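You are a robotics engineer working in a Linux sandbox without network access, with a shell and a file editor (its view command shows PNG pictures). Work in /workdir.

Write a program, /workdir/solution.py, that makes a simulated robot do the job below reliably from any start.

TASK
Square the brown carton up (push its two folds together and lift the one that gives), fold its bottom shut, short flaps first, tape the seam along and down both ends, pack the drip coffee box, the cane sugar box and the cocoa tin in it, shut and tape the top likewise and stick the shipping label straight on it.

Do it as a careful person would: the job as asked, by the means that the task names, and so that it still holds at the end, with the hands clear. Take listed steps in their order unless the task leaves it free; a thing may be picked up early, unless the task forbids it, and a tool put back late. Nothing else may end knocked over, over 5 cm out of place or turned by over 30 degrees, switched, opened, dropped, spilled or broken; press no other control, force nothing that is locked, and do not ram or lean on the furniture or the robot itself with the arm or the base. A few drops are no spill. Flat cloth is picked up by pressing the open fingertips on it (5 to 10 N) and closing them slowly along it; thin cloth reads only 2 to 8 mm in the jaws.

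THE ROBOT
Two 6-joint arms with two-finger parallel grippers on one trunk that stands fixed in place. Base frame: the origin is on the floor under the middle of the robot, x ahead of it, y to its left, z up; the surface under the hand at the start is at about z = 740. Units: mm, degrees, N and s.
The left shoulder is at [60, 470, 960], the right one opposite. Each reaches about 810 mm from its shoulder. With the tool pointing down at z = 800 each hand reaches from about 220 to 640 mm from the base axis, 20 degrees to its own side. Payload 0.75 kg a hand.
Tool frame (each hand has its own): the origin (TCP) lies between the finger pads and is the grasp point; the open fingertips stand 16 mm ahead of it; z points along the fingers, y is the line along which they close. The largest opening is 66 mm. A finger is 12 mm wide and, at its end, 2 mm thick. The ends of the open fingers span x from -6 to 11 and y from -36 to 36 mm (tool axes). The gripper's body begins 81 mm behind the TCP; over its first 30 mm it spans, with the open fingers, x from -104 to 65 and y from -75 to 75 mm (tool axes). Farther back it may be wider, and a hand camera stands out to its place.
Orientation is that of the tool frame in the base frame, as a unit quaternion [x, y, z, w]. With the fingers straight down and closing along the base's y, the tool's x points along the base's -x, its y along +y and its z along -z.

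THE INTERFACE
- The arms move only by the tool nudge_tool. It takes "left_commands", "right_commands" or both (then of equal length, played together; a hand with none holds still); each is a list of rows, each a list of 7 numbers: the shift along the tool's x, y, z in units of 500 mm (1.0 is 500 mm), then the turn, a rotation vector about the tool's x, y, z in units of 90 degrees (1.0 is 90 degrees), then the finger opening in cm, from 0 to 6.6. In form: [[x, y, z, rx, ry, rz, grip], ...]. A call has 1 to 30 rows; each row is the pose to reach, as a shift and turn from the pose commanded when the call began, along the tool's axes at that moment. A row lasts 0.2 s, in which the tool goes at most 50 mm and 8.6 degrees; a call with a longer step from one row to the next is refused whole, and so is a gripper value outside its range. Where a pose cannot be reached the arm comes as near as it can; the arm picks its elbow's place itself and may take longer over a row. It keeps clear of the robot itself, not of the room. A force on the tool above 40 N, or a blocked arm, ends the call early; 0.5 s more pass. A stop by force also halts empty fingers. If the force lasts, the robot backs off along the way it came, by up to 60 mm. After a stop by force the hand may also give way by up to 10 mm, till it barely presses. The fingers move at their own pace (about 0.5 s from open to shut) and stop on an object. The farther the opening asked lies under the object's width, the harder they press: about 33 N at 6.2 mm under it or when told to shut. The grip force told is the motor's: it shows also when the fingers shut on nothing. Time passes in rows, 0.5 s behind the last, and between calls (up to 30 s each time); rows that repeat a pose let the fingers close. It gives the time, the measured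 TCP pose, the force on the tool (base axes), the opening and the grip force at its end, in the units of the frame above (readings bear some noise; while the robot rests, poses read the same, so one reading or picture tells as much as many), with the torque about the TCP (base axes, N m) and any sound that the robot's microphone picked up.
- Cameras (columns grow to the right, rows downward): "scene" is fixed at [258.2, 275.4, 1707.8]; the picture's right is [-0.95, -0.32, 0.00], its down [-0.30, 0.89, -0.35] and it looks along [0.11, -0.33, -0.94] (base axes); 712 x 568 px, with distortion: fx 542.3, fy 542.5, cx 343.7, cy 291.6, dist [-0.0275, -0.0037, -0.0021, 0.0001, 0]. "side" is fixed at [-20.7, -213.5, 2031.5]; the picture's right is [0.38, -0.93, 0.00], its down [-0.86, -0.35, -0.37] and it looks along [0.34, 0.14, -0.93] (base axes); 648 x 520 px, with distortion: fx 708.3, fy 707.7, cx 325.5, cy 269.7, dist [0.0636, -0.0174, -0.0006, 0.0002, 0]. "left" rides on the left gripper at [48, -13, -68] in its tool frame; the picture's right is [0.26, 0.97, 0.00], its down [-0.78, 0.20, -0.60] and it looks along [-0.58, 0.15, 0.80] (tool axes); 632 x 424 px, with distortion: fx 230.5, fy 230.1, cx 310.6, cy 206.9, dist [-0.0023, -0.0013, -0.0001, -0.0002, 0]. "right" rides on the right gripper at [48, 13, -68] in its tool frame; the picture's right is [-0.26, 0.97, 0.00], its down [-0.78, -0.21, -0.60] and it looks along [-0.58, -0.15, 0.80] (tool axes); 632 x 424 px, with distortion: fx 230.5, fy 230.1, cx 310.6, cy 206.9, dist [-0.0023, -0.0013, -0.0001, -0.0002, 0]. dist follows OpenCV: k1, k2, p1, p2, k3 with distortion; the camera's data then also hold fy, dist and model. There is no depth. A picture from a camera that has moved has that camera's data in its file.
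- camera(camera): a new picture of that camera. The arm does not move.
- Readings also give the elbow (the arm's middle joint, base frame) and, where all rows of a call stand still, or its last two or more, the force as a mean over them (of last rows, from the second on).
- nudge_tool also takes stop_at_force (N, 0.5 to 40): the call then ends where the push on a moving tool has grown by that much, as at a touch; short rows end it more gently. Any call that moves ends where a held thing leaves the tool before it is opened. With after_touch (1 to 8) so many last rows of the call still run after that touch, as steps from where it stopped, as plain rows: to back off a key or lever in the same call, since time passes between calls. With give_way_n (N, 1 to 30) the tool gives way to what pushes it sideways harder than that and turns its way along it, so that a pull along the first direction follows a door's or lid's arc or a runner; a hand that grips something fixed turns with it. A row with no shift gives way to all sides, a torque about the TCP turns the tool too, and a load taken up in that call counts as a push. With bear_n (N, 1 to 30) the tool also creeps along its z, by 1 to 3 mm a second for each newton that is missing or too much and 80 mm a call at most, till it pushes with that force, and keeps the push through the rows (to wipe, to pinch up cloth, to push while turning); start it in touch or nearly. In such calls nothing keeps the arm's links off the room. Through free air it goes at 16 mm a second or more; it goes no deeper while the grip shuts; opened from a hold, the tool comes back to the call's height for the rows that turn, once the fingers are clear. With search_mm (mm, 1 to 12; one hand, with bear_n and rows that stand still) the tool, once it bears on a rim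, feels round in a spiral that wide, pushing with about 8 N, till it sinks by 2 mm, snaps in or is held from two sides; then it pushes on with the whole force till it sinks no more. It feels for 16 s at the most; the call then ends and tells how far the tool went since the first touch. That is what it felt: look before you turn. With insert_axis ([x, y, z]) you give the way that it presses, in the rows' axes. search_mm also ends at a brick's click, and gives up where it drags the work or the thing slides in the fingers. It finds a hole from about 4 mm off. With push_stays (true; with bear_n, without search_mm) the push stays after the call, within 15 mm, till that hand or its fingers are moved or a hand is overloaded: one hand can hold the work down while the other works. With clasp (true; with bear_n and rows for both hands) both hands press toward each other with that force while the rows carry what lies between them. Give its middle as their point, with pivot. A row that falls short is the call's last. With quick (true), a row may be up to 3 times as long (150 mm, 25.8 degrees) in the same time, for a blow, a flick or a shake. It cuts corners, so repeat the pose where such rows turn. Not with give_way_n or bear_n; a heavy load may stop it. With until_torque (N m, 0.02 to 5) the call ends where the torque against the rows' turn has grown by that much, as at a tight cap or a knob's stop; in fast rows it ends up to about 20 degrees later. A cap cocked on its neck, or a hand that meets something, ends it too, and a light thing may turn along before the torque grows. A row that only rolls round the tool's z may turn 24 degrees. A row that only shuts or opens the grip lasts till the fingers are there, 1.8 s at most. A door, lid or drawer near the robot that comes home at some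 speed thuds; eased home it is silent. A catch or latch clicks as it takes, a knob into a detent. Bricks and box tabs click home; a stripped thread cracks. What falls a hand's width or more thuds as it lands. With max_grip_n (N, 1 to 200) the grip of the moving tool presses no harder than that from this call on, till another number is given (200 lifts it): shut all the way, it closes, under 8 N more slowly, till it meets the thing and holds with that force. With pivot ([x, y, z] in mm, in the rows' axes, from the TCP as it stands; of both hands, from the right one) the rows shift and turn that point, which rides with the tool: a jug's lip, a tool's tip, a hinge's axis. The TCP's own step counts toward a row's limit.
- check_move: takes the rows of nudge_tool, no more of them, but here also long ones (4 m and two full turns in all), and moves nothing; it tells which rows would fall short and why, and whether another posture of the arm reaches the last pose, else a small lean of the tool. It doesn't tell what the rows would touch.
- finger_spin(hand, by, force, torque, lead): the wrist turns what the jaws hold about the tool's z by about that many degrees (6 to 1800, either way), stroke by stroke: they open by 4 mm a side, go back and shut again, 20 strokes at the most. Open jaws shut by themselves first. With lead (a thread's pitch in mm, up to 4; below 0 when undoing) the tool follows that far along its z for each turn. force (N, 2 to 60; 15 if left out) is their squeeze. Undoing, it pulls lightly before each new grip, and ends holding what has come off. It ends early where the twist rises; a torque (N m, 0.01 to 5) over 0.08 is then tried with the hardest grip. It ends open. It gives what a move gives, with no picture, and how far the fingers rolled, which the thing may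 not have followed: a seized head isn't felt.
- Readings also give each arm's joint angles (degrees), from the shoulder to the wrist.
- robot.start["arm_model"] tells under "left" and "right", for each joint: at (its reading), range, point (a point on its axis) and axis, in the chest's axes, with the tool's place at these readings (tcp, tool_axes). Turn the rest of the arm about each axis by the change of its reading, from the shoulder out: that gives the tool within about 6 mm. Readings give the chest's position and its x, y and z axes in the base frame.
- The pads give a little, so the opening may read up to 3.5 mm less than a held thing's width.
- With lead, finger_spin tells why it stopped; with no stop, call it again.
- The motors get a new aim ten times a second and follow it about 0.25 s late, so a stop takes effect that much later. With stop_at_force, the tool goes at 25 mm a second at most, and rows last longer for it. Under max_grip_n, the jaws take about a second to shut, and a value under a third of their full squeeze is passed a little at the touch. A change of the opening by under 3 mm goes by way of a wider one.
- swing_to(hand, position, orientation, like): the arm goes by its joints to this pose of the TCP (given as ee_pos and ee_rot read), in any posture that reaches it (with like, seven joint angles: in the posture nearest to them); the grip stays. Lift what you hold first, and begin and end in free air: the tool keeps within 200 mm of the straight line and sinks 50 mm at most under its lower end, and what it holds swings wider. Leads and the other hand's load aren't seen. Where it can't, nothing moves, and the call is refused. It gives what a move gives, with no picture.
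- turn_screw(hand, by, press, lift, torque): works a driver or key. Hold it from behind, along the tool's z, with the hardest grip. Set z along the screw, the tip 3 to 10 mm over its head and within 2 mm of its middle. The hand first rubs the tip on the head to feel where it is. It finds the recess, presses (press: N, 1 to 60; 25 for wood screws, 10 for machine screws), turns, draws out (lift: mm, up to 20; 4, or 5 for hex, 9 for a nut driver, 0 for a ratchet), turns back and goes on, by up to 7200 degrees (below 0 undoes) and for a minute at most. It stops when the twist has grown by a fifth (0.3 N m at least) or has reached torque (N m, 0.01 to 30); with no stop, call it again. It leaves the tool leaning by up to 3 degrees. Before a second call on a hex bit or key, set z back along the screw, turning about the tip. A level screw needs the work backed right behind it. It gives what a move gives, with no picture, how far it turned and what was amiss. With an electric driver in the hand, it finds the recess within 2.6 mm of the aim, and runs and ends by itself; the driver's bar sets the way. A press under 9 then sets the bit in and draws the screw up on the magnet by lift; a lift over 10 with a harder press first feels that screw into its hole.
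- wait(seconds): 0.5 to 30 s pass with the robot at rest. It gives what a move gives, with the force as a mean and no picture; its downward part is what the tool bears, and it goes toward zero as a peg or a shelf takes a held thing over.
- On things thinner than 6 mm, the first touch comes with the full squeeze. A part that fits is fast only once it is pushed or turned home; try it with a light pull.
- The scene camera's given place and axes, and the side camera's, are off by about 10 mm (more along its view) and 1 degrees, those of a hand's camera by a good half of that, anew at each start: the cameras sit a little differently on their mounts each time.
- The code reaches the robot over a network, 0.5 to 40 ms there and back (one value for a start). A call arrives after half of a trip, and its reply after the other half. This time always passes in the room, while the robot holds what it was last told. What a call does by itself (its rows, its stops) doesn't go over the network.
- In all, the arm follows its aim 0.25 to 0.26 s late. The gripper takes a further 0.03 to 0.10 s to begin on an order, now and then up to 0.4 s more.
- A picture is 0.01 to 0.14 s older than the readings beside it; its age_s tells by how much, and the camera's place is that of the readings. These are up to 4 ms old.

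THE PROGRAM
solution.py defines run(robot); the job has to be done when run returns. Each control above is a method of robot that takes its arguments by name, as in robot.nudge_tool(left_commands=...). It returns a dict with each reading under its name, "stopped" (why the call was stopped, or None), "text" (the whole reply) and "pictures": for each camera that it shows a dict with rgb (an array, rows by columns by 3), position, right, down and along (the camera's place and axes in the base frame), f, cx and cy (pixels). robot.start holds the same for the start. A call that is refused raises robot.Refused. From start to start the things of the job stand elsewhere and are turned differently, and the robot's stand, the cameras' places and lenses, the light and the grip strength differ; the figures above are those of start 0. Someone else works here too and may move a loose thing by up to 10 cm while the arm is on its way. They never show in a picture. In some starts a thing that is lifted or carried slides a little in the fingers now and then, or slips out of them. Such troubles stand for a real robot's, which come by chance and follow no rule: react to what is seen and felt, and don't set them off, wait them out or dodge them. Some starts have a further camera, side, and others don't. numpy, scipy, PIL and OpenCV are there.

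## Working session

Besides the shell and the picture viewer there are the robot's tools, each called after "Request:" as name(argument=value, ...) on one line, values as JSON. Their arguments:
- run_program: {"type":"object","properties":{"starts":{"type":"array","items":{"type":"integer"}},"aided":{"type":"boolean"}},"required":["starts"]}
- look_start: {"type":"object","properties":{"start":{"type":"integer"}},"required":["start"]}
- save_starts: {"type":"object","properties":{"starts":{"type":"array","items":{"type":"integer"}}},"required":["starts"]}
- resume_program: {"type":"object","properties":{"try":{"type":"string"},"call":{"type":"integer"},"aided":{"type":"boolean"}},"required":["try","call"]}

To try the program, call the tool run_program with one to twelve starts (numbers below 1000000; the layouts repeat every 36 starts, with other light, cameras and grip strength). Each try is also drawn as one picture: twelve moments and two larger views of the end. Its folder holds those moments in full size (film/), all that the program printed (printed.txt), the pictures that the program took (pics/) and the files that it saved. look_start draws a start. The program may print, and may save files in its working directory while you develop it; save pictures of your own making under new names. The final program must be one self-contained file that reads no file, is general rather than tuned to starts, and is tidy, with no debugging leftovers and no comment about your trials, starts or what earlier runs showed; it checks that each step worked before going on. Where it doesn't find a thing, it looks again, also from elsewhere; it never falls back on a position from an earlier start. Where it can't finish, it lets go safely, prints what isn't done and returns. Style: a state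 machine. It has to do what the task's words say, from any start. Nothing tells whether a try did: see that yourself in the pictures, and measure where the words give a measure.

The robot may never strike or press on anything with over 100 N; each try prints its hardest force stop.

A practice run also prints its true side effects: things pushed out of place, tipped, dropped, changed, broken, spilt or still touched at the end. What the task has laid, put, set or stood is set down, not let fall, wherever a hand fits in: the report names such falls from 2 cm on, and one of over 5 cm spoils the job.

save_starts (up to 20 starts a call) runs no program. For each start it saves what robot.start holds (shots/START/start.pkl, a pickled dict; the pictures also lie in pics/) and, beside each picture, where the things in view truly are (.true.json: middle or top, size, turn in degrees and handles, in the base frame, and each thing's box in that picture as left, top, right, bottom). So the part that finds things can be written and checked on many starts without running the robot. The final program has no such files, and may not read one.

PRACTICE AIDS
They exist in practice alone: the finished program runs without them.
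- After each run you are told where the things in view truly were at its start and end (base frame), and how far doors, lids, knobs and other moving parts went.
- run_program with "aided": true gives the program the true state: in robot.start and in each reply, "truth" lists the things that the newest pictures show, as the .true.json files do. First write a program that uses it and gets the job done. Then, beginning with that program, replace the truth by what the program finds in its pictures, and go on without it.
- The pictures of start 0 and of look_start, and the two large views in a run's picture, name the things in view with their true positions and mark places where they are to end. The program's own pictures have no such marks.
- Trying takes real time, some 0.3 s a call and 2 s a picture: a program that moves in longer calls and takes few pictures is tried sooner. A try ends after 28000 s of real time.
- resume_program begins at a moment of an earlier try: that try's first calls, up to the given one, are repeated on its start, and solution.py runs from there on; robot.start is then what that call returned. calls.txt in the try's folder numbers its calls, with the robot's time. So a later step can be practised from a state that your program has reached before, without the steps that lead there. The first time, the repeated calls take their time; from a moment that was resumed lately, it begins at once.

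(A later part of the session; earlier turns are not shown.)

```bash
cd /workdir && cat src/i_job.py
```

```text
# ----------------------------------------------------------------------------------------------- the job

WORK_HEADING = -56
STRAIGHT, SPLAYED, FOLDED, SHUT = (0, 0, 0, 0), (-31, -31, -24, -24), (78, 78, 52, 52), (90, 90, 90, 90)
TRIES, SETBACKS = 4, 4

# Where each good goes along the carton, the hand's pitch for it, its grip off the middle and its slant coming down:
# the two boxes lie on each other in one half, the tin stands in the other half.
PACKING = {COFFEE: (-42, 85, 28, 14), SUGAR: (-42, 85, 28, 14), TIN: (55, 70, 0, -8)}
SWINGS = {COFFEE: (0, 180), SUGAR: (0, 180), TIN: (0, 35, -35, 70, -70)}

# The state to go on with after a setback; the others are simply tried again.
AFTER_SETBACK = {"square": "find_carton", "stand_up": "find_carton", "turn_over": "find_carton", "shut": "check_flaps",
                 "hold": "check_flaps", "tape": "check_tape", "pack": "check_packing",
                 "stick_label": "check_label", "check_label": "stick_label"}


class Scene:
    """Where the things were last seen, and how to find them again."""

    def __init__(self, hands, eyes):
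        self.hands, self.eyes = hands, eyes
        self.carton = vec(420, -150, -90)       # place and heading
        self.on_flaps, self.flaps = True, STRAIGHT
        self.outline, self.offsets = None, []   # the carton's last sighting, and the fixed camera's glances at it
        self.goods = {name: Block(430, 130, 0, *good.size[:2], TABLE + good.size[2]) for name, good in GOODS.items()}
        self.label, self.gun = Frame(520, 190, 0), Frame(620, -540, 10)

    @property
    def middle(self):
        return ON_FLAPS if self.on_flaps else ON_BOTTOM

    @property
    def creases(self):
        """The standing carton's frame at the height of the upper short flaps' creases."""
        return Frame(*self.carton, self.middle + SHORT_CREASE)

    @property
    def top(self):
        return Frame(*self.carton, self.middle + 52.5)

    def see_shape(self, what, guesses, height, arms):
        """Find the carton in one of the shapes guessed, each with its further unknowns; returns those as seen."""
        def seek(pictures):
            return best_of(find(shape, np.r_[self.carton, unknowns], pictures, 280) for shape, unknowns in guesses)

        self.outline = self.eyes.locate(what, seek, vec(*self.carton[:2], height), 410, arms, 0.7)
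        self.carton = self.outline.x[:3].copy()
        return self.outline.x[3:]

    def see_flat(self):
        self.see_shape("flat carton", [(FLAT_CARTON, [])], TABLE, [self.hands.right])
        self.hands.blocks["carton"] = Block(*self.carton, 362, 253, TABLE + 12)
        return Frame(*self.carton)

    def see_tube(self):
        """Find the opened carton; returns the angle between its walls."""
        self.hands.blocks["carton"] = Block(*self.carton, 230, 253, TABLE + 157)
        return self.see_shape("opened carton", [(TUBE, [90])], TABLE + 80, self.hands.arms)[0]

    def see_carton(self, arms=None):
        """Find the standing carton and how its flaps lean."""
        self.block_carton()
        guess = standing_carton(self.on_flaps), [0, *self.flaps, *[0] * 4 * self.on_flaps]
        x = self.see_shape("carton", [guess], self.middle + 15, arms or self.hands.arms)
        self.carton[2] += x[0] / 2
        self.flaps = np.minimum(x[1:5], 90)
        self.block_carton()
        return self.creases

    def block_carton(self):
        outward = FLAP * max(0, -cos_sin(min(self.flaps))[1])
        top = self.middle + LONG_CREASE + FLAP * max(cos_sin(angle)[0] for angle in self.flaps)
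        self.hands.blocks["carton"] = Block(*self.carton, 2 * (OUTER_LENGTH + outward), 2 * (OUTER_WIDTH + outward), top)

    def glance(self):
        """How far the fixed camera shows the carton from its last sighting; None if it does not show it well."""
        (shape, x), picture = self.outline[:2], self.eyes.overview()
        sighting = find(shape, x, [picture], 170)
        if sighting.quality < 0.6:
            return None
        shown, meant = (shape.hulls(place)[0].mean(0) for place in (sighting.x, x))
        return (picture.on_plane(picture.project(shown[None], sighting.nudges[0])[0], shown[2]) - meant)[:2]

    def still_there(self):
        """Just before the hands touch the carton: see that nobody has moved it. The fixed camera has an error of its
        own, so only an offset unlike all earlier ones counts."""
        if (offset := self.glance()) is not None:
            unlike = min((norm(offset - earlier) for earlier in self.offsets), default=0)
            self.offsets.append(offset)
            if unlike > 22:
                raise Setback("the carton has been moved")

    def see_tape(self):
        """Look along the seam from both ends; returns each of the tape's spots' contrast to the card."""
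        shape, x = self.outline[:2]
        contrast = np.full(len(TAPE_SPOTS), -1.0)
        for views in SEAM_VIEWS:
            for arm, view in zip(self.hands.arms, views):
                picture = self.eyes.look(arm, self.creases.at(z=-20), 370, view)
                if picture and (sighting := fit(shape, x, [picture])).quality > 0.6:
                    top = Frame(*sighting.x[:3], self.middle + 52)
                    contrast = np.maximum(contrast, tape_contrast(picture, top, sighting.nudges[0]))
            if contrast.min() > TAPE_CONTRAST:
                break
        return contrast

    def seek_good(self, name, pictures, within=350):
        """Seek a good on either side, with some doubt about the side that it did not lie on last."""
        good, sightings = self.goods[name], []
        length, width, height = *2 * good.half, good.top - TABLE
        for size, doubt in (((length, width, height), 0), ((length, height, width), 0.06)):
            sighting = find(good_shape(name, size), vec(*good.origin[:2], good.heading), pictures, within)
            sightings.append(sighting._replace(quality=sighting.quality - doubt))
        return best_of(sightings)

    def see_good(self, name, sighting=None, enough=0.8):
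        if sighting is None or sighting.quality < enough:
            sighting = self.eyes.locate(name, lambda pictures: self.seek_good(name, pictures),
                                        self.goods[name].at(z=TABLE + 20), 280, [self.hands.left])
        length, width, height = np.ptp(sighting.shape.hulls(NONE)[0], axis=0).round()
        self.goods[name] = self.hands.blocks[name] = Block(*sighting.x, length, width, TABLE + height)

    def in_carton(self, name):
        """Look into the open carton: whether enough of a good's colour shows there."""
        box = self.creases
        for view in (VIEWS[3], VIEWS[0], VIEWS[4]):
            if picture := self.eyes.look(self.hands.left, box.origin, 270, view):
                opening = picture.filled(picture.silhouette([box.place(cuboid((-100, 100), (-70, 70), (0,)))]))
                if (picture.mask(GOODS[name].colour) & opening).sum() > 0.012 * opening.sum():
                    return True
        return False

    def seek_label(self, pictures, expected, height, within, check=None):
        return best_of(find(rigid(colour, LABEL, height, 180), vec(*expected.origin[:2], expected.heading), pictures,
                            within, check) for colour in ("white", "light"))

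    def see_label(self, picture=None):
        def seek(pictures):
            return self.seek_label(pictures, self.label, LABEL_HEIGHT, 260, on_feeder)

        if picture is None or (sighting := seek([picture])).quality < 0.8:
            sighting = self.eyes.locate("label", seek, self.label.at(z=LABEL_HEIGHT), 280, [self.hands.left])
        self.label = Frame(*sighting.x[:2], wrap(sighting.x[2], 180))
        self.hands.blocks["feeder"] = Block(*self.label.at(21)[:2], self.label.heading, 142, 120, LABEL_HEIGHT)

    def label_still_there(self):
        self.still_there()
        sighting = self.seek_label([self.eyes.snap(self.hands.left)], self.label, LABEL_HEIGHT, 130, on_feeder)
        if sighting.quality > 0.6 and norm(sighting.x[:2] - self.label.origin[:2]) > 12:
            raise Setback("the label has been moved")

    def see_gun(self, picture=None):
        def seek(pictures):
            return find(LYING_GUN, vec(*self.gun.at(*GUN_HANDLE[:2])[:2], self.gun.heading), pictures, 600)

        if picture is None or (sighting := seek([picture])).quality < 0.7:
            sighting = self.eyes.locate("tape gun", seek, self.gun.at(-170, 45, GUN_HEIGHT), 300,
                                        [self.hands.right], 0.7)
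        self.gun = Frame(*Frame(*sighting.x).at(*-GUN_HANDLE[:2])[:2], sighting.x[2])
        self.hands.blocks["gun"] = Block(*self.gun.at(-141, 50)[:2], self.gun.heading, 307, 110, TABLE + 58)


class Job:
    """The state machine. Each state is a method that looks, acts, checks, and returns the name of the next state."""

    def __init__(self, robot):
        self.hands = Hands(robot)
        self.eyes = Eyes(self.hands)
        self.scene = Scene(self.hands, self.eyes)
        self.state = "calibrate"
        self.setbacks = Counter()
        self.todo = ["squaring the carton", "shutting the bottom", "taping the bottom",
                     *(f"packing the {name}" for name in GOODS), "shutting the top", "taping the top", "the label"]
        self.flat_place = self.bottom_place = self.pack_place = None
        self.gun_home = self.gun_way = self.strip = self.bare = self.in_hand = None

    def run(self):
        while self.state:
            self.advance()
        self.clear_hands()
        if self.todo:
            print("Not done:", ", ".join(self.todo))

    def advance(self):
        try:
            self.state = getattr(self, self.state)()
        except (Setback, self.hands.robot.Refused) as setback:
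            print(f"{self.state}: {setback}")
            self.state = AFTER_SETBACK.get(self.state, self.state) if self.may_repeat(self.state) else None
            self.clear_hands()

    def may_repeat(self, what):
        self.setbacks[what, len(self.todo)] += 1
        return self.setbacks[what, len(self.todo)] < SETBACKS

    def done(self, step):
        if step in self.todo:
            self.todo.remove(step)

    @property
    def side(self):
        return "bottom" if self.scene.on_flaps else "top"

    def clear_hands(self):
        """Back out, put down what is held and go to rest, as far as that can be done."""
        hands = self.hands
        for step in (self.back_out, self.put_gun_back, self.put_good_down,
                     lambda: hands.rest(hands.left), lambda: hands.rest(hands.right)):
            try:
                step()
            except (Setback, hands.robot.Refused) as setback:
                print("clearing the hands:", setback)

    def back_out(self):
        hands = self.hands
        for arm in hands.arms:
            arm.holding = arm.holding and hands.gap(arm) > 8
        low = [arm for arm in hands.arms
               if (arm is hands.left if arm.holding else hands.clearance(arm, arm.q) < 20)]
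        if low:
            ways = {arm: arm.goal.pushing(NONE) for arm in low}
            back = {arm: pose.shifted(-25 * pose.R[:, 2]) for arm, pose in ways.items()}
            hands.move(**{arm.name: [ways[arm], back[arm], back[arm].shifted(90 * Z)] for arm in low}, step=12)

    # ---- getting ready

    def calibrate(self):
        for arm in self.hands.arms:
            self.hands.rest(arm)
        self.scene.see_flat()
        self.hands.rest(self.hands.right)
        self.scene.outline = self.eyes.calibrate(self.scene.carton)
        self.scene.carton = self.scene.outline.x.copy()
        self.scene.still_there()
        return "survey"

    def survey(self):
        """Find the other things, and choose places for the work that keep clear of the feeder and the gun."""
        scene = self.scene
        picture = self.eyes.look(self.hands.left, vec(440, 150, TABLE), 430, VIEWS[0])
        for name in GOODS:
            scene.see_good(name, scene.seek_good(name, [picture]))
        scene.see_label(picture)
        self.eyes.look(self.hands.left, vec(400, 300, TABLE), 400, VIEWS[3])
        scene.see_gun()
        self.flat_place = self.free_place(385, -115, 100, (-85, -75, -95), [(0, 430, 310), (-10, 640, 190)])
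        self.bottom_place = self.free_place(378, -55, 60, (WORK_HEADING,), [(0, 290, 230)])
        self.pack_place = self.free_place(375, -20, 30, (WORK_HEADING,), [(0, 270, 210)])
        self.pack_place[2] += ramp(self.pack_place[1], (-50, 0), (-20, 6))   # the far end has to stay in the gun's reach
        return "clear_table"

    def free_place(self, x, y, leeway, headings, footprints):
        """A place near x, y where the footprints (shift along, length, width) are free."""
        def merit(place):
            blocks = [Block(*Frame(*place).at(u)[:2], place[2], length, width) for u, length, width in footprints]
            gap = min(block.gap(self.hands.blocks[name]) for block in blocks for name in ("feeder", "gun"))
            return 5 * min(gap, 0) - math.hypot(1.5 * (place[0] - x), place[1] - y) - abs(place[2] - headings[0])

        places = itertools.product(range(x - 30, x + 31, 10), range(y + 20, y - leeway - 1, -10), headings)
        return vec(*max(places, key=merit))

    def spare_room(self, good):
        """How far a good lies from where the carton and the left hand will be, and within that arm's easy reach."""
        flat = Frame(*self.flat_place)
        zones = [Block(*self.flat_place, 420, 300), Block(*flat.at(-230)[:2], flat.heading, 150, 190)]
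        for place in (self.bottom_place, self.pack_place):
            zones.append(Block(*Frame(*place).at(-90)[:2], place[2], 400, 190))
        flaps = min(Block(*self.pack_place, *size).beside(good.origin) for size in ((300, 150), (210, 220)))
        return min(flaps - 125, 585 - norm((good.origin - self.hands.left.shoulder) * LEVEL), *map(good.gap, zones))

    def clear_table(self):
        """Move a good that is in the way to a bare spot at the left."""
        goods, shoulder = self.scene.goods, self.hands.left.shoulder
        in_the_way = [name for name in GOODS if self.spare_room(goods[name]) < -5]
        if not in_the_way:
            return "lay_out"
        name = min(in_the_way, key=lambda name: norm(goods[name].origin - shoulder))
        self.park(name)
        return "clear_table" if self.may_repeat(name) else None

    def bare_spot(self, name):
        good, shoulder = self.scene.goods[name], self.hands.left.shoulder
        others = [block for other, block in self.hands.blocks.items() if other != name]

        def merit(spot):
            room = min(12, spot.samples()[:, 0].min() - 270, *(spot.gap(other) - 28 for other in others))
            if room < -40:
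                return room
            bare = self.eyes.bare[spot.beside(self.eyes.cells) < 12].mean()
            askew = abs(spot.heading - heading_of(spot.origin - shoulder))
            return min(room, self.spare_room(spot)) + 30 * bare + (spot.origin[1] - .3 * spot.origin[0] - askew) / 100

        places = itertools.product(range(300, 580, 20), range(210, 420, 20), (-90, -45, 0))
        return max((Block(*place, *2 * good.half, good.top) for place in places), key=merit)

    def carry_paths(self, name, ways, target):
        return [carry_path(self.hands.left, self.scene.goods[name], target, way) for way in ways]

    def can_carry(self, name, ways, target):
        return self.hands.plan(self.hands.left, self.carry_paths(name, ways, target), ("carton", name)).room > -5

    def pull_nearer(self, name):
        """Drag a good toward the left shoulder, on a way that is free."""
        hands, good = self.hands, self.scene.goods[name]
        inward = heading_of(hands.left.shoulder - good.origin)

        def merit(shift):
            sweep = [Block(*(good.origin + t * shift)[:2], good.heading, *2 * good.half) for t in (.25, .5, .75, 1)]
            gap = min(place.gap(block) for place in sweep for other, block in hands.blocks.items() if other != name)
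            return shift @ toward(inward) + 6 * min(gap - 12, 0)

        shift = max((length * toward(inward + off) for length in (40, 70, 100) for off in range(-60, 61, 20)), key=merit)
        end = Block(*(good.origin + shift)[:2], good.heading, *2 * good.half, good.top)
        slide(hands, hands.arms, name, good, end, 0, 6)
        self.scene.goods[name] = hands.blocks[name] = end
        self.scene.see_good(name)

    def park(self, name):
        scene, spot = self.scene, self.bare_spot(name)
        target = Frame(*spot.origin[:2], spot.heading, TABLE)
        ways = [Way(pitch, swing, skew, 0, 0, TABLE + 105)
                for skew in (0, 18) for pitch in (85, 70, 55, 42) for swing in SWINGS[name]]
        if not self.can_carry(name, ways, target):
            return self.pull_nearer(name)
        self.carry(name, ways, lambda: target)
        scene.goods[name] = self.hands.blocks[name] = spot
        scene.see_good(name, scene.seek_good(name, [self.eyes.snap(self.hands.left)], 60), 0.6)

    def carry(self, name, ways, target, look_at_target=None):
        """Reach for a good, look at it from close by, take it and set it down on the frame that target() gives."""
        hands, scene, arm = self.hands, self.scene, self.hands.left
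        arm.tip = TIP
        for _ in range(TRIES):
            before, paths = scene.goods[name], self.carry_paths(name, ways, target())
            path = hands.enter(arm, paths, ("carton", name))
            hands.move(left=path[1], step=25)
            sighting = scene.seek_good(name, [self.eyes.snap(arm)], 130)
            if sighting.quality > 0.5 and norm(sighting.x[:2] - before.origin[:2]) < 15:
                break
            hands.move(left=path[0], step=25)
            scene.see_good(name, sighting)
        else:
            raise Setback(f"the {name} does not stay where it was seen")
        scene.see_good(name, sighting, 0.5)
        good, way = scene.goods[name], next(way for way, other in zip(ways, paths) if other is path)
        self.in_hand = name
        pick_up(hands, carry_path(arm, good, target(), way), 2 * good.half[1])
        del hands.blocks[name]
        if look_at_target:
            look_at_target()
        set_down(hands, carry_path(arm, good, target(), way), 2 * good.half[1])

    def put_good_down(self):
        """Set a good that is still in the left hand down on a bare spot."""
        hands, arm = self.hands, self.hands.left
        if arm.holding:
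            spot = self.bare_spot(self.in_hand)
            pitch = -math.degrees(math.asin(arm.goal.R[2, 2]))
            target = Frame(*spot.origin[:2], spot.heading, TABLE)
            path = carry_path(arm, spot, target, Way(pitch, 0, 0, 0, 0, TABLE + 202))
            hands.move(left=arm.goal.shifted(max(0, path[5].p[2] - arm.goal.p[2]) * Z))
            set_down(hands, path, 2 * spot.half[1])
            self.scene.goods[self.in_hand] = hands.blocks[self.in_hand] = spot

    def lay_out(self):
        """Drag the flat carton to where both hands reach its folds."""
        self.hands.rest(self.hands.left)
        for _ in range(TRIES):
            flat = self.scene.see_flat()
            miss = self.scene.carton - self.flat_place
            if norm(miss[:2]) < 18 and abs(miss[2]) < 7:
                return "square"
            slide(self.hands, [self.hands.right], "carton", flat, Frame(*self.flat_place), OPEN, 10)
        raise Setback("the flat carton does not go to its place")

    # ---- squaring and standing up

    def square(self):
        flat = Frame(*self.scene.carton)
        crease = spring_open(self.hands, flat, self.scene.still_there)
        self.scene.carton = vec(*flat.at(-63)[:2], flat.heading)
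        bend_over(self.hands, crease, flat.heading, 14)
        return "stand_up"

    def stand_up(self):
        """Turn the squared carton onto its top flaps."""
        angle = self.scene.see_tube()
        tube = Frame(*self.scene.carton)
        if angle < 80:
            bend_over(self.hands, tube.at(105, 0, TABLE + 2.5), tube.heading, angle)
            raise Setback("the carton had sprung back")
        self.done("squaring the carton")
        start, end = tube.at(75 * cos_sin(angle)[0])[:2], self.bottom_place
        keys = [(*start, TABLE + 88, tube.heading, 0, 21), (*start, TABLE + 183, tube.heading, 0, 7),
                (*(start + end[:2]) / 2, TABLE + 175, (tube.heading + end[2]) / 2, -45, 0),
                (*end[:2], ON_FLAPS + 50, end[2], -90, 3.5), (*end[:2], ON_FLAPS - 1, end[2], -90, 7)]
        clasp_and_carry(self.hands, [(keys, (45,)), (keys, (-45,))], self.scene.still_there)
        self.scene.carton, self.scene.flaps = end.copy(), STRAIGHT
        return "shut"

    def find_carton(self):
        """See how the carton lies after a setback, and go on from there."""
        scene, taped = self.scene, "shutting the bottom" not in self.todo
        guesses = [(standing_carton(True), [0, *SHUT, *STRAIGHT])] if taped else [
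            (FLAT_CARTON, []), (TUBE, [90]), (TUBE, [50]), (standing_carton(True), [0] * 9)]
        self.hands.blocks["carton"] = Block(*scene.carton, 330, 330, TABLE + (180 if taped else 255))
        scene.see_shape("carton", guesses, TABLE + 80, self.hands.arms)
        if not taped:
            return "lay_out" if scene.outline.shape is FLAT_CARTON else "stand_up" if scene.outline.shape is TUBE else "shut"
        if scene.see_tape()[3:-3].max() > 2 * TAPE_CONTRAST:
            return "turn_over"
        scene.on_flaps, scene.flaps = False, STRAIGHT
        return "splay"

    def at_work_place(self):
        """Look at the standing carton, and carry it back to its place if it has strayed."""
        scene, place = self.scene, self.bottom_place if self.scene.on_flaps else self.pack_place
        for _ in range(2):
            box = scene.see_carton()
            if norm(scene.carton[:2] - place[:2]) < 40 and abs(scene.carton[2] - place[2]) < 15:
                break
            keys = [(*pose[:2], scene.middle + z, pose[2], 0, 25)
                    for pose, z in ((scene.carton, 0), (scene.carton, 15), (place, 15), (place, -1))]
            clasp_and_carry(self.hands, [(keys, (0, 180))], scene.still_there)
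            scene.carton = place.copy()
        else:
            box = scene.see_carton()
        return box

    # ---- shutting and taping

    def shut(self):
        box = self.at_work_place()
        fold_flaps(self.hands, box, self.scene.flaps, 114 if self.scene.on_flaps else 104, self.scene.still_there)
        self.scene.flaps = FOLDED
        return "check_flaps"

    def check_flaps(self):
        """The long flaps have to lie over the short ones; if not, they are opened and folded again."""
        self.at_work_place()
        long_flaps = self.scene.flaps[2:]
        if min(long_flaps) > 25:
            self.bare = np.ones(len(TAPE_SPOTS), bool)
            return "hold"
        if not self.may_repeat("folding"):
            return None
        return "splay" if max(long_flaps) > 8 else "shut"

    def hold(self):
        hands, scene = self.hands, self.scene
        hold_shut(hands, scene.creases)
        scene.flaps = SHUT
        scene.see_carton([hands.right])
        if hands.tip(hands.left)[2] > scene.creases.origin[2] + 19:
            raise Setback("the flaps do not go down")
        self.done(f"shutting the {self.side}")
        return "tape"

    def take_gun(self):
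        """Returns the grip on it."""
        hands, scene, arm = self.hands, self.scene, self.hands.right

        def approach():
            lifts = [gun_lift(scene.gun, twist, x) for twist in (0, 7, 14, 21, 28) for x in (520, 545)]
            return hands.enter(arm, [[lift[0].shifted(130 * Z).opened(OPEN), lift[0].shifted(30 * Z).opened(46), *lift]
                                     for lift in lifts], ("gun",))

        arm.tip = TIP
        for _ in range(TRIES):
            approach()
            before = scene.gun.origin
            scene.see_gun(self.eyes.snap(arm))
            if norm(scene.gun.origin - before) < 20:
                break
        _, above, *lift = approach()
        hands.move(right=above)
        hands.move(right=lift[0].shifted(-11 * Z).opened(above.grip), step=6)
        if hands.tip(arm)[2] > TABLE + 15:
            raise Setback("a finger has landed on the gun")
        lift = [pose.shifted((hands.tip(arm)[2] - TABLE) * Z) for pose in lift]
        hands.move(right=lift[0].opened(above.grip), rows=3)
        hands.grip(arm, 0, 5)
        if not 16 < hands.gap(arm) < 30:
            hands.grip(arm, OPEN)
            raise Setback("the gun's handle is not in the fingers")
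        arm.holding, self.gun_home, self.gun_way = True, self.gun_home or lift[0], lift[1:2]
        hands.move(right=lift[1], step=15)
        grip = shifted_grip(GUN_GRIP, measure_grip(self.eyes, GUN_GRIP, vec(8, 4, 1, 2)))
        self.gun_way = lift[1:]
        hands.move(right=lift[2:-2])
        bear_gun(arm, GUN_GRIP)
        hands.move(right=lift[-2:], step=15)
        return grip

    def put_gun_back(self):
        hands, arm = self.hands, self.hands.right
        if arm.holding:
            way = self.gun_way[::-1]
            if self.strip:
                self.strip.leave()
            hands.move(right=way[0], step=30)
            hands.move(right=way[:2], step=15)
            arm.load, arm.tip = None, TIP
            hands.move(right=[*way[2:], self.gun_home], step=15)
            arm.holding = False
            hands.grip(arm, 46)
            hands.move(right=arm.goal.shifted(130 * Z), step=30)
        arm.load = self.strip = None

    def tape(self):
        hands = self.hands
        self.strip = TapeRun(self.eyes, self.scene.creases, self.take_gun(), self.bare)
        self.strip.up_the_end()
        self.strip.along_the_seam()
        self.strip.down_the_end()
        self.put_gun_back()
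        hands.move(left=hands.left.goal.pushing(NONE).shifted(70 * Z))
        return "check_tape"

    def check_tape(self):
        """Tape again while there are gaps."""
        self.at_work_place()
        if min(self.scene.flaps[2:]) < 75:
            return "check_flaps" if self.may_repeat("taping") else None
        contrast = self.scene.see_tape()
        self.bare = (contrast >= 0) & (contrast < TAPE_CONTRAST)
        if not self.bare.any():
            self.done(f"taping the {self.side}")
        elif self.may_repeat("taping"):
            return "hold"
        elif self.bare.sum() > 3:
            return None
        return "turn_over" if self.scene.on_flaps else "stick_label"

    # ---- packing

    def turn_over(self):
        scene = self.scene
        (*start, heading), end = scene.carton, self.pack_place
        near_feeder = Block(*end[:2], -65, 230, 320).gap(self.hands.blocks["feeder"]) < 0
        high, rolls = ON_FLAPS + (110 if near_feeder else 55), (0, 20, -20, 45, -45, 135, -135, 160, -160, 180)
        clasp_and_carry(self.hands, [
            ([(*start, ON_FLAPS, heading, 0, pitch), (*(start + end[:2]) / 2, high, -65, 0, 10),
              (*end[:2], high, -65, way, 10), (*end[:2], ON_BOTTOM + 1, end[2], way, 25)], rolls)
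            for way in (180, -180) for pitch in (15, 28)], scene.still_there)
        scene.carton, scene.on_flaps, scene.flaps = end.copy(), False, STRAIGHT
        return "splay"

    @property
    def unpacked(self):
        return [name for name in GOODS if f"packing the {name}" in self.todo]

    def splay(self):
        box = self.at_work_place()
        splay_flaps(self.hands, box, self.scene.flaps, self.scene.still_there)
        self.scene.flaps = SPLAYED
        return "pack" if self.unpacked and not self.scene.on_flaps else "shut"

    def pack(self):
        scene, name = self.scene, self.unpacked[0]
        u, pitch, off_centre, slant = PACKING[name]
        floor = 7 + (scene.goods[COFFEE].top if name == SUGAR else TABLE)
        ways = [Way(pitch, swing, 0, off_centre, slant, TABLE + 202) for swing in SWINGS[name]]

        def target():
            return Frame(*scene.creases.at(u)[:2], scene.carton[2], floor)

        if self.spare_room(scene.goods[name]) < -25 or not self.can_carry(name, ways, target()):
            self.park(name)
            return "pack" if self.may_repeat("parking") else None
        self.carry(name, ways, target, lambda: scene.see_carton([self.hands.right]))
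        return "check_packing"

    def check_packing(self):
        name = self.unpacked[0]
        self.hands.rest(self.hands.right)
        if self.scene.in_carton(name):
            self.hands.blocks.pop(name, None)
            self.done(f"packing the {name}")
        else:
            self.scene.see_good(name)
            if not self.may_repeat("packing"):
                return None
        return "pack" if self.unpacked else "shut"

    # ---- the label

    def stick_label(self):
        def see_top():
            scene.see_carton([self.hands.right])
            return scene.top

        scene = self.scene
        scene.see_label()
        lay_label(self.hands, scene.label, scene.top, scene.label_still_there, see_top)
        return "check_label"

    def check_label(self):
        scene = self.scene
        box = self.at_work_place()
        meant = Frame(*box.at(0, LABEL_SIDE)[:2], box.heading)
        x = self.eyes.locate("label on the carton", lambda pictures: scene.seek_label(pictures, meant, ON_BOTTOM + 53, 70),
                             meant.at(z=ON_BOTTOM + 53), 260, [self.hands.left], 0.7).x
        if abs(x[2] - box.heading) < 8:
            self.done("the label")
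        return None


def run(robot):
    Job(robot).run()
```

```bash
cd /workdir && cat src/a_math.py src/b_arm.py
```

```text
"""Set up a carton, tape its bottom, pack it, tape its top and label it.

The program has four layers: geometry, the arms (Arm, Hands), vision (Picture, fit, Eyes) and the job
itself, a state machine (Job). Units are mm, degrees, N and s; places are in the base frame.
"""
import itertools
import math
import re
from collections import Counter, namedtuple

import cv2
import numpy as np
from scipy.spatial.transform import Rotation

X, Y, Z = np.eye(3)
NONE = np.zeros(3)
LEVEL = X + Y
TABLE = 740.0


class Setback(Exception):
    """A step did not go as it should."""


# ---------------------------------------------------------------------------------------------- geometry

def vec(*values):
    return np.array(values, float)


def norm(v):
    return float(np.linalg.norm(v))


def unit(v):
    return v / norm(v)


def wrap(angle, period=360):
    return (angle + period / 2) % period - period / 2


def cos_sin(angle):
    return math.cos(math.radians(angle)), math.sin(math.radians(angle))


def toward(heading):
    return vec(*cos_sin(heading), 0)


def heading_of(v):
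    return math.degrees(math.atan2(v[1], v[0]))


def turn(vector):
    """The rotation matrix of a rotation vector."""
    return cv2.Rodrigues(np.radians(vector))[0]


def turn_of(R):
    """The rotation vector of a rotation matrix."""
    if np.trace(R) < -0.9:
        return Rotation.from_matrix(R).as_rotvec(degrees=True)
    sine = vec(R[2, 1] - R[1, 2], R[0, 2] - R[2, 0], R[1, 0] - R[0, 1]) / 2
    return sine * math.degrees(math.atan2(norm(sine), (np.trace(R) - 1) / 2)) / max(norm(sine), 1e-12)


def slerp(A, B, t):
    return A @ turn(turn_of(A.T @ B) * t)


def ramp(x, *knots):
    """The value at x of the broken line through the knots (x, value)."""
    return float(np.interp(x, *zip(*knots)))


def between(keys, parts):
    """The keys after the first, with evenly spaced ones put in; parts(change) tells how many."""
    out = []
    for a, b in itertools.pairwise(np.array(keys, float)):
        n = max(1, math.ceil(parts(b - a)))
        out += [a + (b - a) * k / n for k in range(1, n + 1)]
    return out


class Frame:
    """A place and a heading; u runs along the heading, v to its left."""

    def __init__(self, x, y, heading, z=0.0):
        self.origin, self.heading = vec(x, y, z), heading
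        self.u, self.v = toward(heading), toward(heading + 90)

    def at(self, u=0.0, v=0.0, z=0.0):
        return self.origin + u * self.u + v * self.v + z * Z

    def place(self, points):
        return self.origin + points @ np.array([self.u, self.v, Z])


class Block(Frame):
    """An upright box on the table: something to keep clear of."""

    def __init__(self, x, y, heading, length, width, top=TABLE):
        super().__init__(x, y, heading)
        self.half, self.top = vec(length, width) / 2, top

    def beside(self, points):
        """The signed distance of points from the footprint."""
        d = abs((points - self.origin) @ np.column_stack([self.u, self.v])) - self.half
        return np.linalg.norm(np.maximum(d, 0), axis=-1) + np.minimum(d.max(-1), 0)

    def clearance(self, points):
        return np.maximum(self.beside(points), points[..., 2] - self.top).min()

    def samples(self):
        steps = np.linspace(-1, 1, 5)
        return self.place(np.array([(i * self.half[0], j * self.half[1], 0) for i in steps for j in steps]))

    def gap(self, other):
        return min(self.beside(other.samples()).min(), other.beside(self.samples()).min())


# -------------------------------------------------------------------------------------------------- arms

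OPEN = 66.0
TIP, LOWER_EDGE, UPPER_EDGE = vec(4, 0, 16), vec(9, 0, 16), vec(-1, 0, 16)   # of the fingertips, in tool axes
UPPER_ARM, ELBOW_OFFSET, FOREARM, HAND_LENGTH = math.hypot(300, 60), math.degrees(math.atan2(60, 300)), 300.0, 199.8
TOOL_AHEAD = np.column_stack([-Z, Y, X])
LOWEST, HIGHEST = vec(-175, -104, 2, -175, -105, -175), vec(175, 70, 178, 175, 126, 175)
REST, HIGH = vec(5, -25, 100, 0, 50, 0), vec(25, -12, 88)
TRUNK = Block(-105, 0, 0, 600, 2000, 845)

# The soft joints: sag for each mm of lever of elbow, wrist, hand and camera; the share of it that the motors
# do not read; friction at no load and for each degree of sag; give for each N mm.
SAG = np.array([[0, 0, 0, 0], [.19, .64, .16, .43], [0, .57, .05, .38],
                [0, 0, .92, 0], [0, 0, .55, -.16], [0, 0, 0, 0]]) / 300
UNREAD_SAG = vec(0, .1, .25, 0, .15, 0)
FRICTION, LOAD_FRICTION = vec(.34, .13, .36, .22, .18, .42), vec(0, .51, .36, 0, 0, 0)
GIVE = vec(.76, .32, .29, .92, .51, 2.0) / 1000

# Outermost points of the hand in tool axes: rail, cameras, wrist.
HAND_BODY = np.array([(0, 75, -90), (0, -75, -90), (0, 40, -81), (0, -40, -81), (-104, 0, -100), (-55, 0, -90),
                      (65, 20, -80), (65, -20, -80), (0, 0, -200)], float)


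class Pose(namedtuple("Pose", "p R grip push")):
    """Where the TCP is to be, the finger opening, and the force that the hand is to exert there."""

    def shifted(self, shift):
        return self._replace(p=self.p + shift)

    def opened(self, grip):
        return self._replace(grip=grip)

    def pushing(self, push):
        return self._replace(push=push)

    def blend(self, other, t):
        return Pose(self.p + (other.p - self.p) * t, slerp(self.R, other.R, t), other.grip,
                    self.push + (other.push - self.push) * t)

    def steps_to(self, other, mm, degrees):
        return max(norm(other.p - self.p) / mm, norm(turn_of(self.R.T @ other.R)) / degrees,
                   norm(other.push - self.push) / 4)

    def row_to(self, other):
        """The row of nudge_tool that leads to another pose."""
        row = [*(self.R.T @ (other.p - self.p) / 500), *(turn_of(self.R.T @ other.R) / 90), other.grip / 10]
        return [float(value) for value in row]

    def outline(self):
        """Points of the hand's body, then of the fingers' backs, then the two fingertips."""
        half = self.grip / 2
        fingers = [(0, half + 20, -35), (0, -half - 20, -35), (0, half + 2, 16), (0, -half - 2, 16)]
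        return self.p + np.vstack([HAND_BODY, fingers]) @ self.R.T


def pitched(heading, pitch, roll=0.0):
    """The tool's axes when it points along a heading and down by pitch; at roll 0 the fingers close level."""
    return turn(heading * Z) @ turn(pitch * Y) @ turn(roll * X) @ TOOL_AHEAD


ArmState = namedtuple("ArmState", "q sense goal order")


class Arm:
    """One arm's kinematics and softness, and the state that it was last sent to."""

    def __init__(self, name, sign):
        self.name, self.sign = name, sign
        self.shoulder = vec(60, -470 * sign, 960)
        self.zero = np.zeros(6)      # true joint angles less the read ones
        self.mount = np.zeros(6)     # shift and turn of the camera on its mount
        self.sense = np.zeros(6)     # which way each joint last moved
        self.tip = TIP               # the point in tool axes at which the hand pushes
        self.load = None             # place in tool axes and weight of a held thing
        self.holding = False
        self.q = self.goal = self.order = None

    @property
    def state(self):
        return ArmState(self.q, self.sense, self.goal, self.order)

    @state.setter
    def state(self, state):
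        self.q, self.sense, self.goal, self.order = state

    def pose(self, point, pitch, heading=None, roll=0.0, grip=OPEN, push=NONE, tip=TIP):
        """The pose that puts tip at point; without a heading the tool lies in the arm's own plane."""
        p = point
        for _ in range(3 if heading is None else 1):
            R = pitched(heading_of(p - self.shoulder) if heading is None else heading, pitch, roll)
            p = point - R @ tip
        return Pose(p, R, grip, push)

    def chain(self, q):
        """The TCP, the tool's axes, and each joint's axis and a point on it."""
        s = self.sign
        A = turn(s * q[0] * Z)
        across = A[:, 1]
        elbow = self.shoulder + A @ turn(q[1] * Y) @ vec(60, 0, 300)
        A = A @ turn((q[1] + q[2] - 90) * Y)
        forearm = A[:, 0]
        wrist = elbow + FOREARM * forearm
        A = A @ turn(s * q[3] * X)
        bend = A[:, 1]
        A = A @ turn(q[4] * Y) @ turn(s * q[5] * X)
        axes = np.array([s * Z, across, across, s * forearm, bend, s * A[:, 0]])
        points = np.array([self.shoulder, self.shoulder, elbow, wrist, wrist, wrist])
        return wrist + HAND_LENGTH * A[:, 0], A @ TOOL_AHEAD, axes, points

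    def pose_at(self, q, grip=OPEN):
        return Pose(*self.chain(q)[:2], grip, NONE)

    def spare_reach(self, pose):
        return UPPER_ARM + FOREARM - norm(pose.p - HAND_LENGTH * pose.R[:, 2] - self.shoulder)

    def postures(self, pose):
        """The joint angles that give a pose: the wrist bent one way and the other."""
        w = pose.p - HAND_LENGTH * pose.R[:, 2] - self.shoulder
        d = norm(w)
        if not 60 < d < UPPER_ARM + FOREARM - 1:
            return []
        pan = heading_of(w)
        lift = (90 - ELBOW_OFFSET - math.degrees(math.asin(w[2] / d))
                - math.degrees(math.acos((UPPER_ARM ** 2 + d * d - FOREARM ** 2) / (2 * UPPER_ARM * d))))
        elbow = 180 + ELBOW_OFFSET - math.degrees(
            math.acos((UPPER_ARM ** 2 + FOREARM ** 2 - d * d) / (2 * UPPER_ARM * FOREARM)))
        M = (turn(pan * Z) @ turn((lift + elbow - 90) * Y)).T @ pose.R @ TOOL_AHEAD.T
        twist, bend, roll = np.degrees([math.atan2(M[1, 0], -M[2, 0]), math.acos(min(1, max(-1, M[0, 0]))),
                                        math.atan2(M[0, 1], M[0, 2])])
        s = self.sign
        return [vec(s * pan, lift, elbow, s * twist, bend, s * roll),
                vec(s * pan, lift, elbow, s * wrap(twist + 180), -bend, s * wrap(roll + 180))]

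    def posture_near(self, pose, q):
        options = [q + wrap(option - q) for option in self.postures(pose)]
        if not options:
            raise Setback(f"a place is out of the {self.name} arm's reach")
        new = min(options, key=lambda option: abs(option - q).sum())
        twist = new[3] - q[3]
        if abs(new[4] * cos_sin(twist)[1]) < 0.3 and abs(new[4]) < 4:   # a straight wrist need not twist
            new[3:] = q[3], new[4] * cos_sin(twist)[0], q[5] + wrap(new[5] + twist - q[5])
        return new

    def sag(self, q):
        p, R, axes, points = self.chain(q)
        masses = np.array([points[2], points[3], p, p + 100 * R[:, 0]])
        levers = np.einsum("jk,jmk->jm", axes, np.cross(masses[None] - points[:, None], -Z))
        levers[:, 3] -= levers[:, 2]
        return (levers * SAG).sum(1)

    def true_angles(self, read):
        return read + self.zero + UNREAD_SAG * self.sag(read)

    def aim(self, q, push=NONE):
        """The joint angles to ask for so that the arm comes to rest at q and exerts the push."""
        p, R, axes, points = self.chain(q)
        moments = np.cross(p + R @ self.tip - points, push)
        if self.load is not None:
            moments += np.cross(p + R @ self.load[0] - points, self.load[1] * Z)
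        sag = self.sag(q)
        friction = (FRICTION + LOAD_FRICTION * abs(sag)) * self.sense
        return q - self.zero - (1 + UNREAD_SAG) * sag + friction + GIVE * (axes * moments).sum(1)

    def advance(self, pose):
        """Take a pose as the next goal; returns the pose to order for it."""
        q = self.posture_near(pose, self.q)
        self.sense = np.clip(self.sense + (q - self.q) / 0.08, -1, 1)
        self.q, self.goal = q, pose
        return self.pose_at(self.aim(q, pose.push), pose.grip)

    def room(self, path, q, blocks):
        """How far (in degrees, or 2 mm) a path begun in posture q keeps from all limits and from the blocks."""
        poses = path[:1]
        for a, b in itertools.pairwise(path):
            n = math.ceil(a.steps_to(b.pushing(a.push), 40, 8))
            poses += [a.blend(b, k / n) for k in range(1, n + 1)]
        reach = min(map(self.spare_reach, poses))
        if reach < 2:
            return reach - 100
        points = np.array([pose.outline() for pose in poses])
        room = min(reach, points[:, :-4, 2].min() - TABLE - 2, *(b.clearance(points) for b in [TRUNK, *blocks])) / 2
        for pose in poses:
            new = self.posture_near(pose, q)
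            to_limit = min((new - self.zero - LOWEST).min(), (HIGHEST - new + self.zero).min()) - 3
            room, q = min(room, to_limit - 10 * (to_limit < -2), 45 - abs(new - q).max()), new
        return room


Plan = namedtuple("Plan", "room path q")


class Hands:
    """Moves both arms, making up for their softness, and keeps the latest readings."""

    def __init__(self, robot):
        self.robot, self.reading = robot, dict(robot.start)
        self.arms = self.left, self.right = Arm("left", -1), Arm("right", 1)
        self.blocks = {}
        self.sounds = []
        for arm in self.arms:
            self.resync(arm)
            arm.goal = arm.pose_at(arm.q)

    def note(self, reply):
        self.reading.update(reply)
        self.sounds += [word.strip() for line in re.findall("heard: (.*)", reply["text"]) for word in line.split(",")]
        return reply

    def angles(self, arm):
        return np.delete(vec(*self.reading[arm.name + "_joint angles"]), 2)

    def gap(self, arm):
        return self.reading[arm.name + "_finger_gap"]

    def corrected(self, arm, p, R):
        """A pose on the hand as the motors read it, put where the calibrated arm has it."""
        angles = self.angles(arm)
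        read, true = arm.pose_at(angles), arm.pose_at(arm.true_angles(angles))
        change = true.R @ read.R.T
        return true.p + change @ (p - read.p), change @ R

    def where(self, arm):
        R = Rotation.from_quat(self.reading[arm.name + "_ee_rot"]).as_matrix()
        return Pose(*self.corrected(arm, vec(*self.reading[arm.name + "_ee_pos"]), R), self.gap(arm), NONE)

    def tip(self, arm):
        pose = self.where(arm)
        return pose.p + pose.R @ arm.tip

    def lag(self, arm):
        """How far the hand's tip is from its goal."""
        return self.tip(arm) - arm.goal.p - arm.goal.R @ arm.tip

    def resync(self, arm):
        """After a stop the robot holds the arm where it is."""
        arm.q, arm.sense = arm.true_angles(self.angles(arm)), np.zeros(6)
        arm.order = arm.pose_at(arm.aim(arm.q))

    def wait(self, seconds):
        self.note(self.robot.wait(seconds=seconds))

    def move(self, left=None, right=None, step=20, rows=1):
        """Go in straight lines through a pose or a list of poses for each hand, both hands keeping pace."""
        paths = {arm: [path] if isinstance(path, Pose) else path
                 for arm, path in zip(self.arms, (left, right)) if path is not None}
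        goals = {arm: [arm.goal] for arm in paths}
        for k in range(max(map(len, paths.values()))):
            legs = {arm: (goals[arm][-1], path[min(k, len(path) - 1)]) for arm, path in paths.items()}
            n = max(rows, *(math.ceil(a.steps_to(b, step, 6) - 1e-6) for a, b in legs.values()))
            for arm, (a, b) in legs.items():
                goals[arm] += [a.blend(b, j / n) for j in range(1, n + 1)]
        todo = [dict(zip(goals, poses)) for poses in zip(*goals.values())][1:]
        while todo:
            todo = self.play(todo)

    @staticmethod
    def rows_for(todo):
        """The rows of one call: for each, the number of its goal and the arms' states."""
        rows = []
        for index, goals in enumerate(todo):
            if len(rows) > 24:
                break
            legs = {arm: (arm.order, arm.advance(goal)) for arm, goal in goals.items()}
            n = max(1, *(math.ceil(a.steps_to(b, 49, 8.5)) for a, b in legs.values()))
            for j in range(1, n + 1):
                for arm, (a, b) in legs.items():
                    arm.order = a.blend(b, j / n)
                rows.append((index, {arm: arm.state for arm in legs}))
        if len(rows) > 30:
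            raise Setback("an arm would have to jump")
        return rows

    def play(self, todo):
        """Send as many goals as fit in one call; returns those that are still to do."""
        start = {arm: arm.state for arm in todo[0]}
        try:
            rows = self.rows_for(todo)
        finally:
            for arm, state in start.items():
                arm.state = state
        reply = self.note(self.robot.nudge_tool(**{
            arm.name + "_commands": [arm.order.row_to(states[arm].order) for _, states in rows] for arm in start}))
        short = {name: [int(row) for row in re.findall(r"\d+", numbers)]
                 for name, numbers in re.findall(r"(\w+) hand out of reach[^:]*:([^(]*)", reply["text"])}
        stop_row = re.search(r"row (\d+)", reply["stopped"] or "")
        last = len(rows)
        if stop_row:
            last = int(stop_row[1])
        elif short and len(start) == 2:
            last = min(min(numbers, default=last) for numbers in short.values())
        index, states = rows[last - 1]
        for arm, state in states.items():
            arm.state = state
            if last in short.get(arm.name, ()) and not arm.goal.push.any():
                self.resync(arm)
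        return self.after_stop(reply["stopped"], todo[index:]) if reply["stopped"] else todo[index + 1:]

    def after_stop(self, why, rest):
        """Go on if the fingers have merely come off a flap; anything else ends the step."""
        arm = self.left if "left hand" in why else self.right
        if "left the tool" not in why or arm.holding:
            self.halt(why)
        idle = {arm: arm.goal for arm in self.arms}
        for arm in self.arms:
            self.resync(arm)
        return [{**idle, **goals} for goals in rest[:1] + rest]

    def halt(self, why):
        for arm in self.arms:
            grip = arm.goal.grip
            self.resync(arm)
            arm.goal = arm.pose_at(arm.q, grip)
        raise Setback(why)

    def grip(self, arm, opening, rows=4):
        self.move(**{arm.name: arm.goal.opened(opening)}, rows=rows)

    def swing(self, arm, q, splits=2):
        """Go by the joints, in shorter legs if the robot refuses the whole."""
        arm.sense = np.sign(q - arm.q)
        angles = arm.aim(q)
        order = arm.pose_at(angles)
        try:
            reply = self.note(self.robot.swing_to(
                hand=arm.name, position=order.p.tolist(), orientation=Rotation.from_matrix(order.R).as_quat().tolist(),
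                like=np.insert(angles, 2, 0).tolist()))
        except self.robot.Refused as refusal:
            if not splits:
                raise Setback(str(refusal)) from refusal
            self.swing(arm, (arm.q + q) / 2, splits - 1)
            return self.swing(arm, q, splits - 1)
        arm.q, arm.goal, arm.order = q, arm.pose_at(q, arm.goal.grip), order
        if reply["stopped"]:
            self.halt(reply["stopped"])

    def clearance(self, arm, q):
        """How far the hand in a posture is from the table, the things on it and the other hand."""
        points = arm.pose_at(q, arm.goal.grip).outline()
        other = (self.right if arm is self.left else self.left).goal.outline()
        return min(points[:, 2].min() - TABLE - 60, np.linalg.norm(points[:, None] - other, axis=2).min() - 50,
                   *(block.clearance(points) for block in [TRUNK, *self.blocks.values()]))

    def travel(self, arm, q):
        """Swing to a posture: directly if that way is clear, else over the top."""
        def spare(route):
            legs = between([arm.q, *route], lambda change: abs(change).max() / 4)
            return min(min(self.clearance(arm, w) for w in legs) - needed, 0)

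        def lifted(w, pan):
            return np.r_[pan, HIGH[1:], w[3:]]

        needed = min(25, self.clearance(arm, arm.q) - 3, self.clearance(arm, q) - 3)
        middle = (arm.q + q) / 2
        routes = [[q]] if abs(q - arm.q).max() < 70 else []
        routes += [[lifted(middle, HIGH[0]), q], [lifted(arm.q, HIGH[0]), lifted(q, HIGH[0]), q],
                   [lifted(arm.q, arm.q[0]), lifted(q, q[0]), q]]
        for w in next((route for route in routes if spare(route) == 0), None) or max(routes, key=spare):
            self.swing(arm, w)

    def rest(self, arm):
        if abs(arm.q - REST).max() > 1:
            self.travel(arm, REST)

    def plan(self, arm, paths, touching=("carton",)):
        """Of the paths offered, and the postures to begin them in, the one with the most room; early ones first."""
        blocks = [block for name, block in self.blocks.items() if name not in touching]
        best = Plan(-math.inf, None, None)
        for rank, path in enumerate(paths):
            if best.room > 14 - rank / 4:
                break
            for q in arm.postures(path[0]):
                room = min(arm.room(path, q, blocks), 14) - rank / 4 - abs(q - arm.q).max() / 200
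                if room > best.room:
                    best = Plan(room, path, q)
        return best

    def enter(self, arm, paths, touching=("carton",)):
        """Choose a path and bring the hand to its beginning."""
        plan = self.plan(arm, paths, touching)
        if plan.room < -10:
            raise Setback(f"the {arm.name} arm has no room for this")
        self.travel(arm, plan.q)
        return plan.path
```

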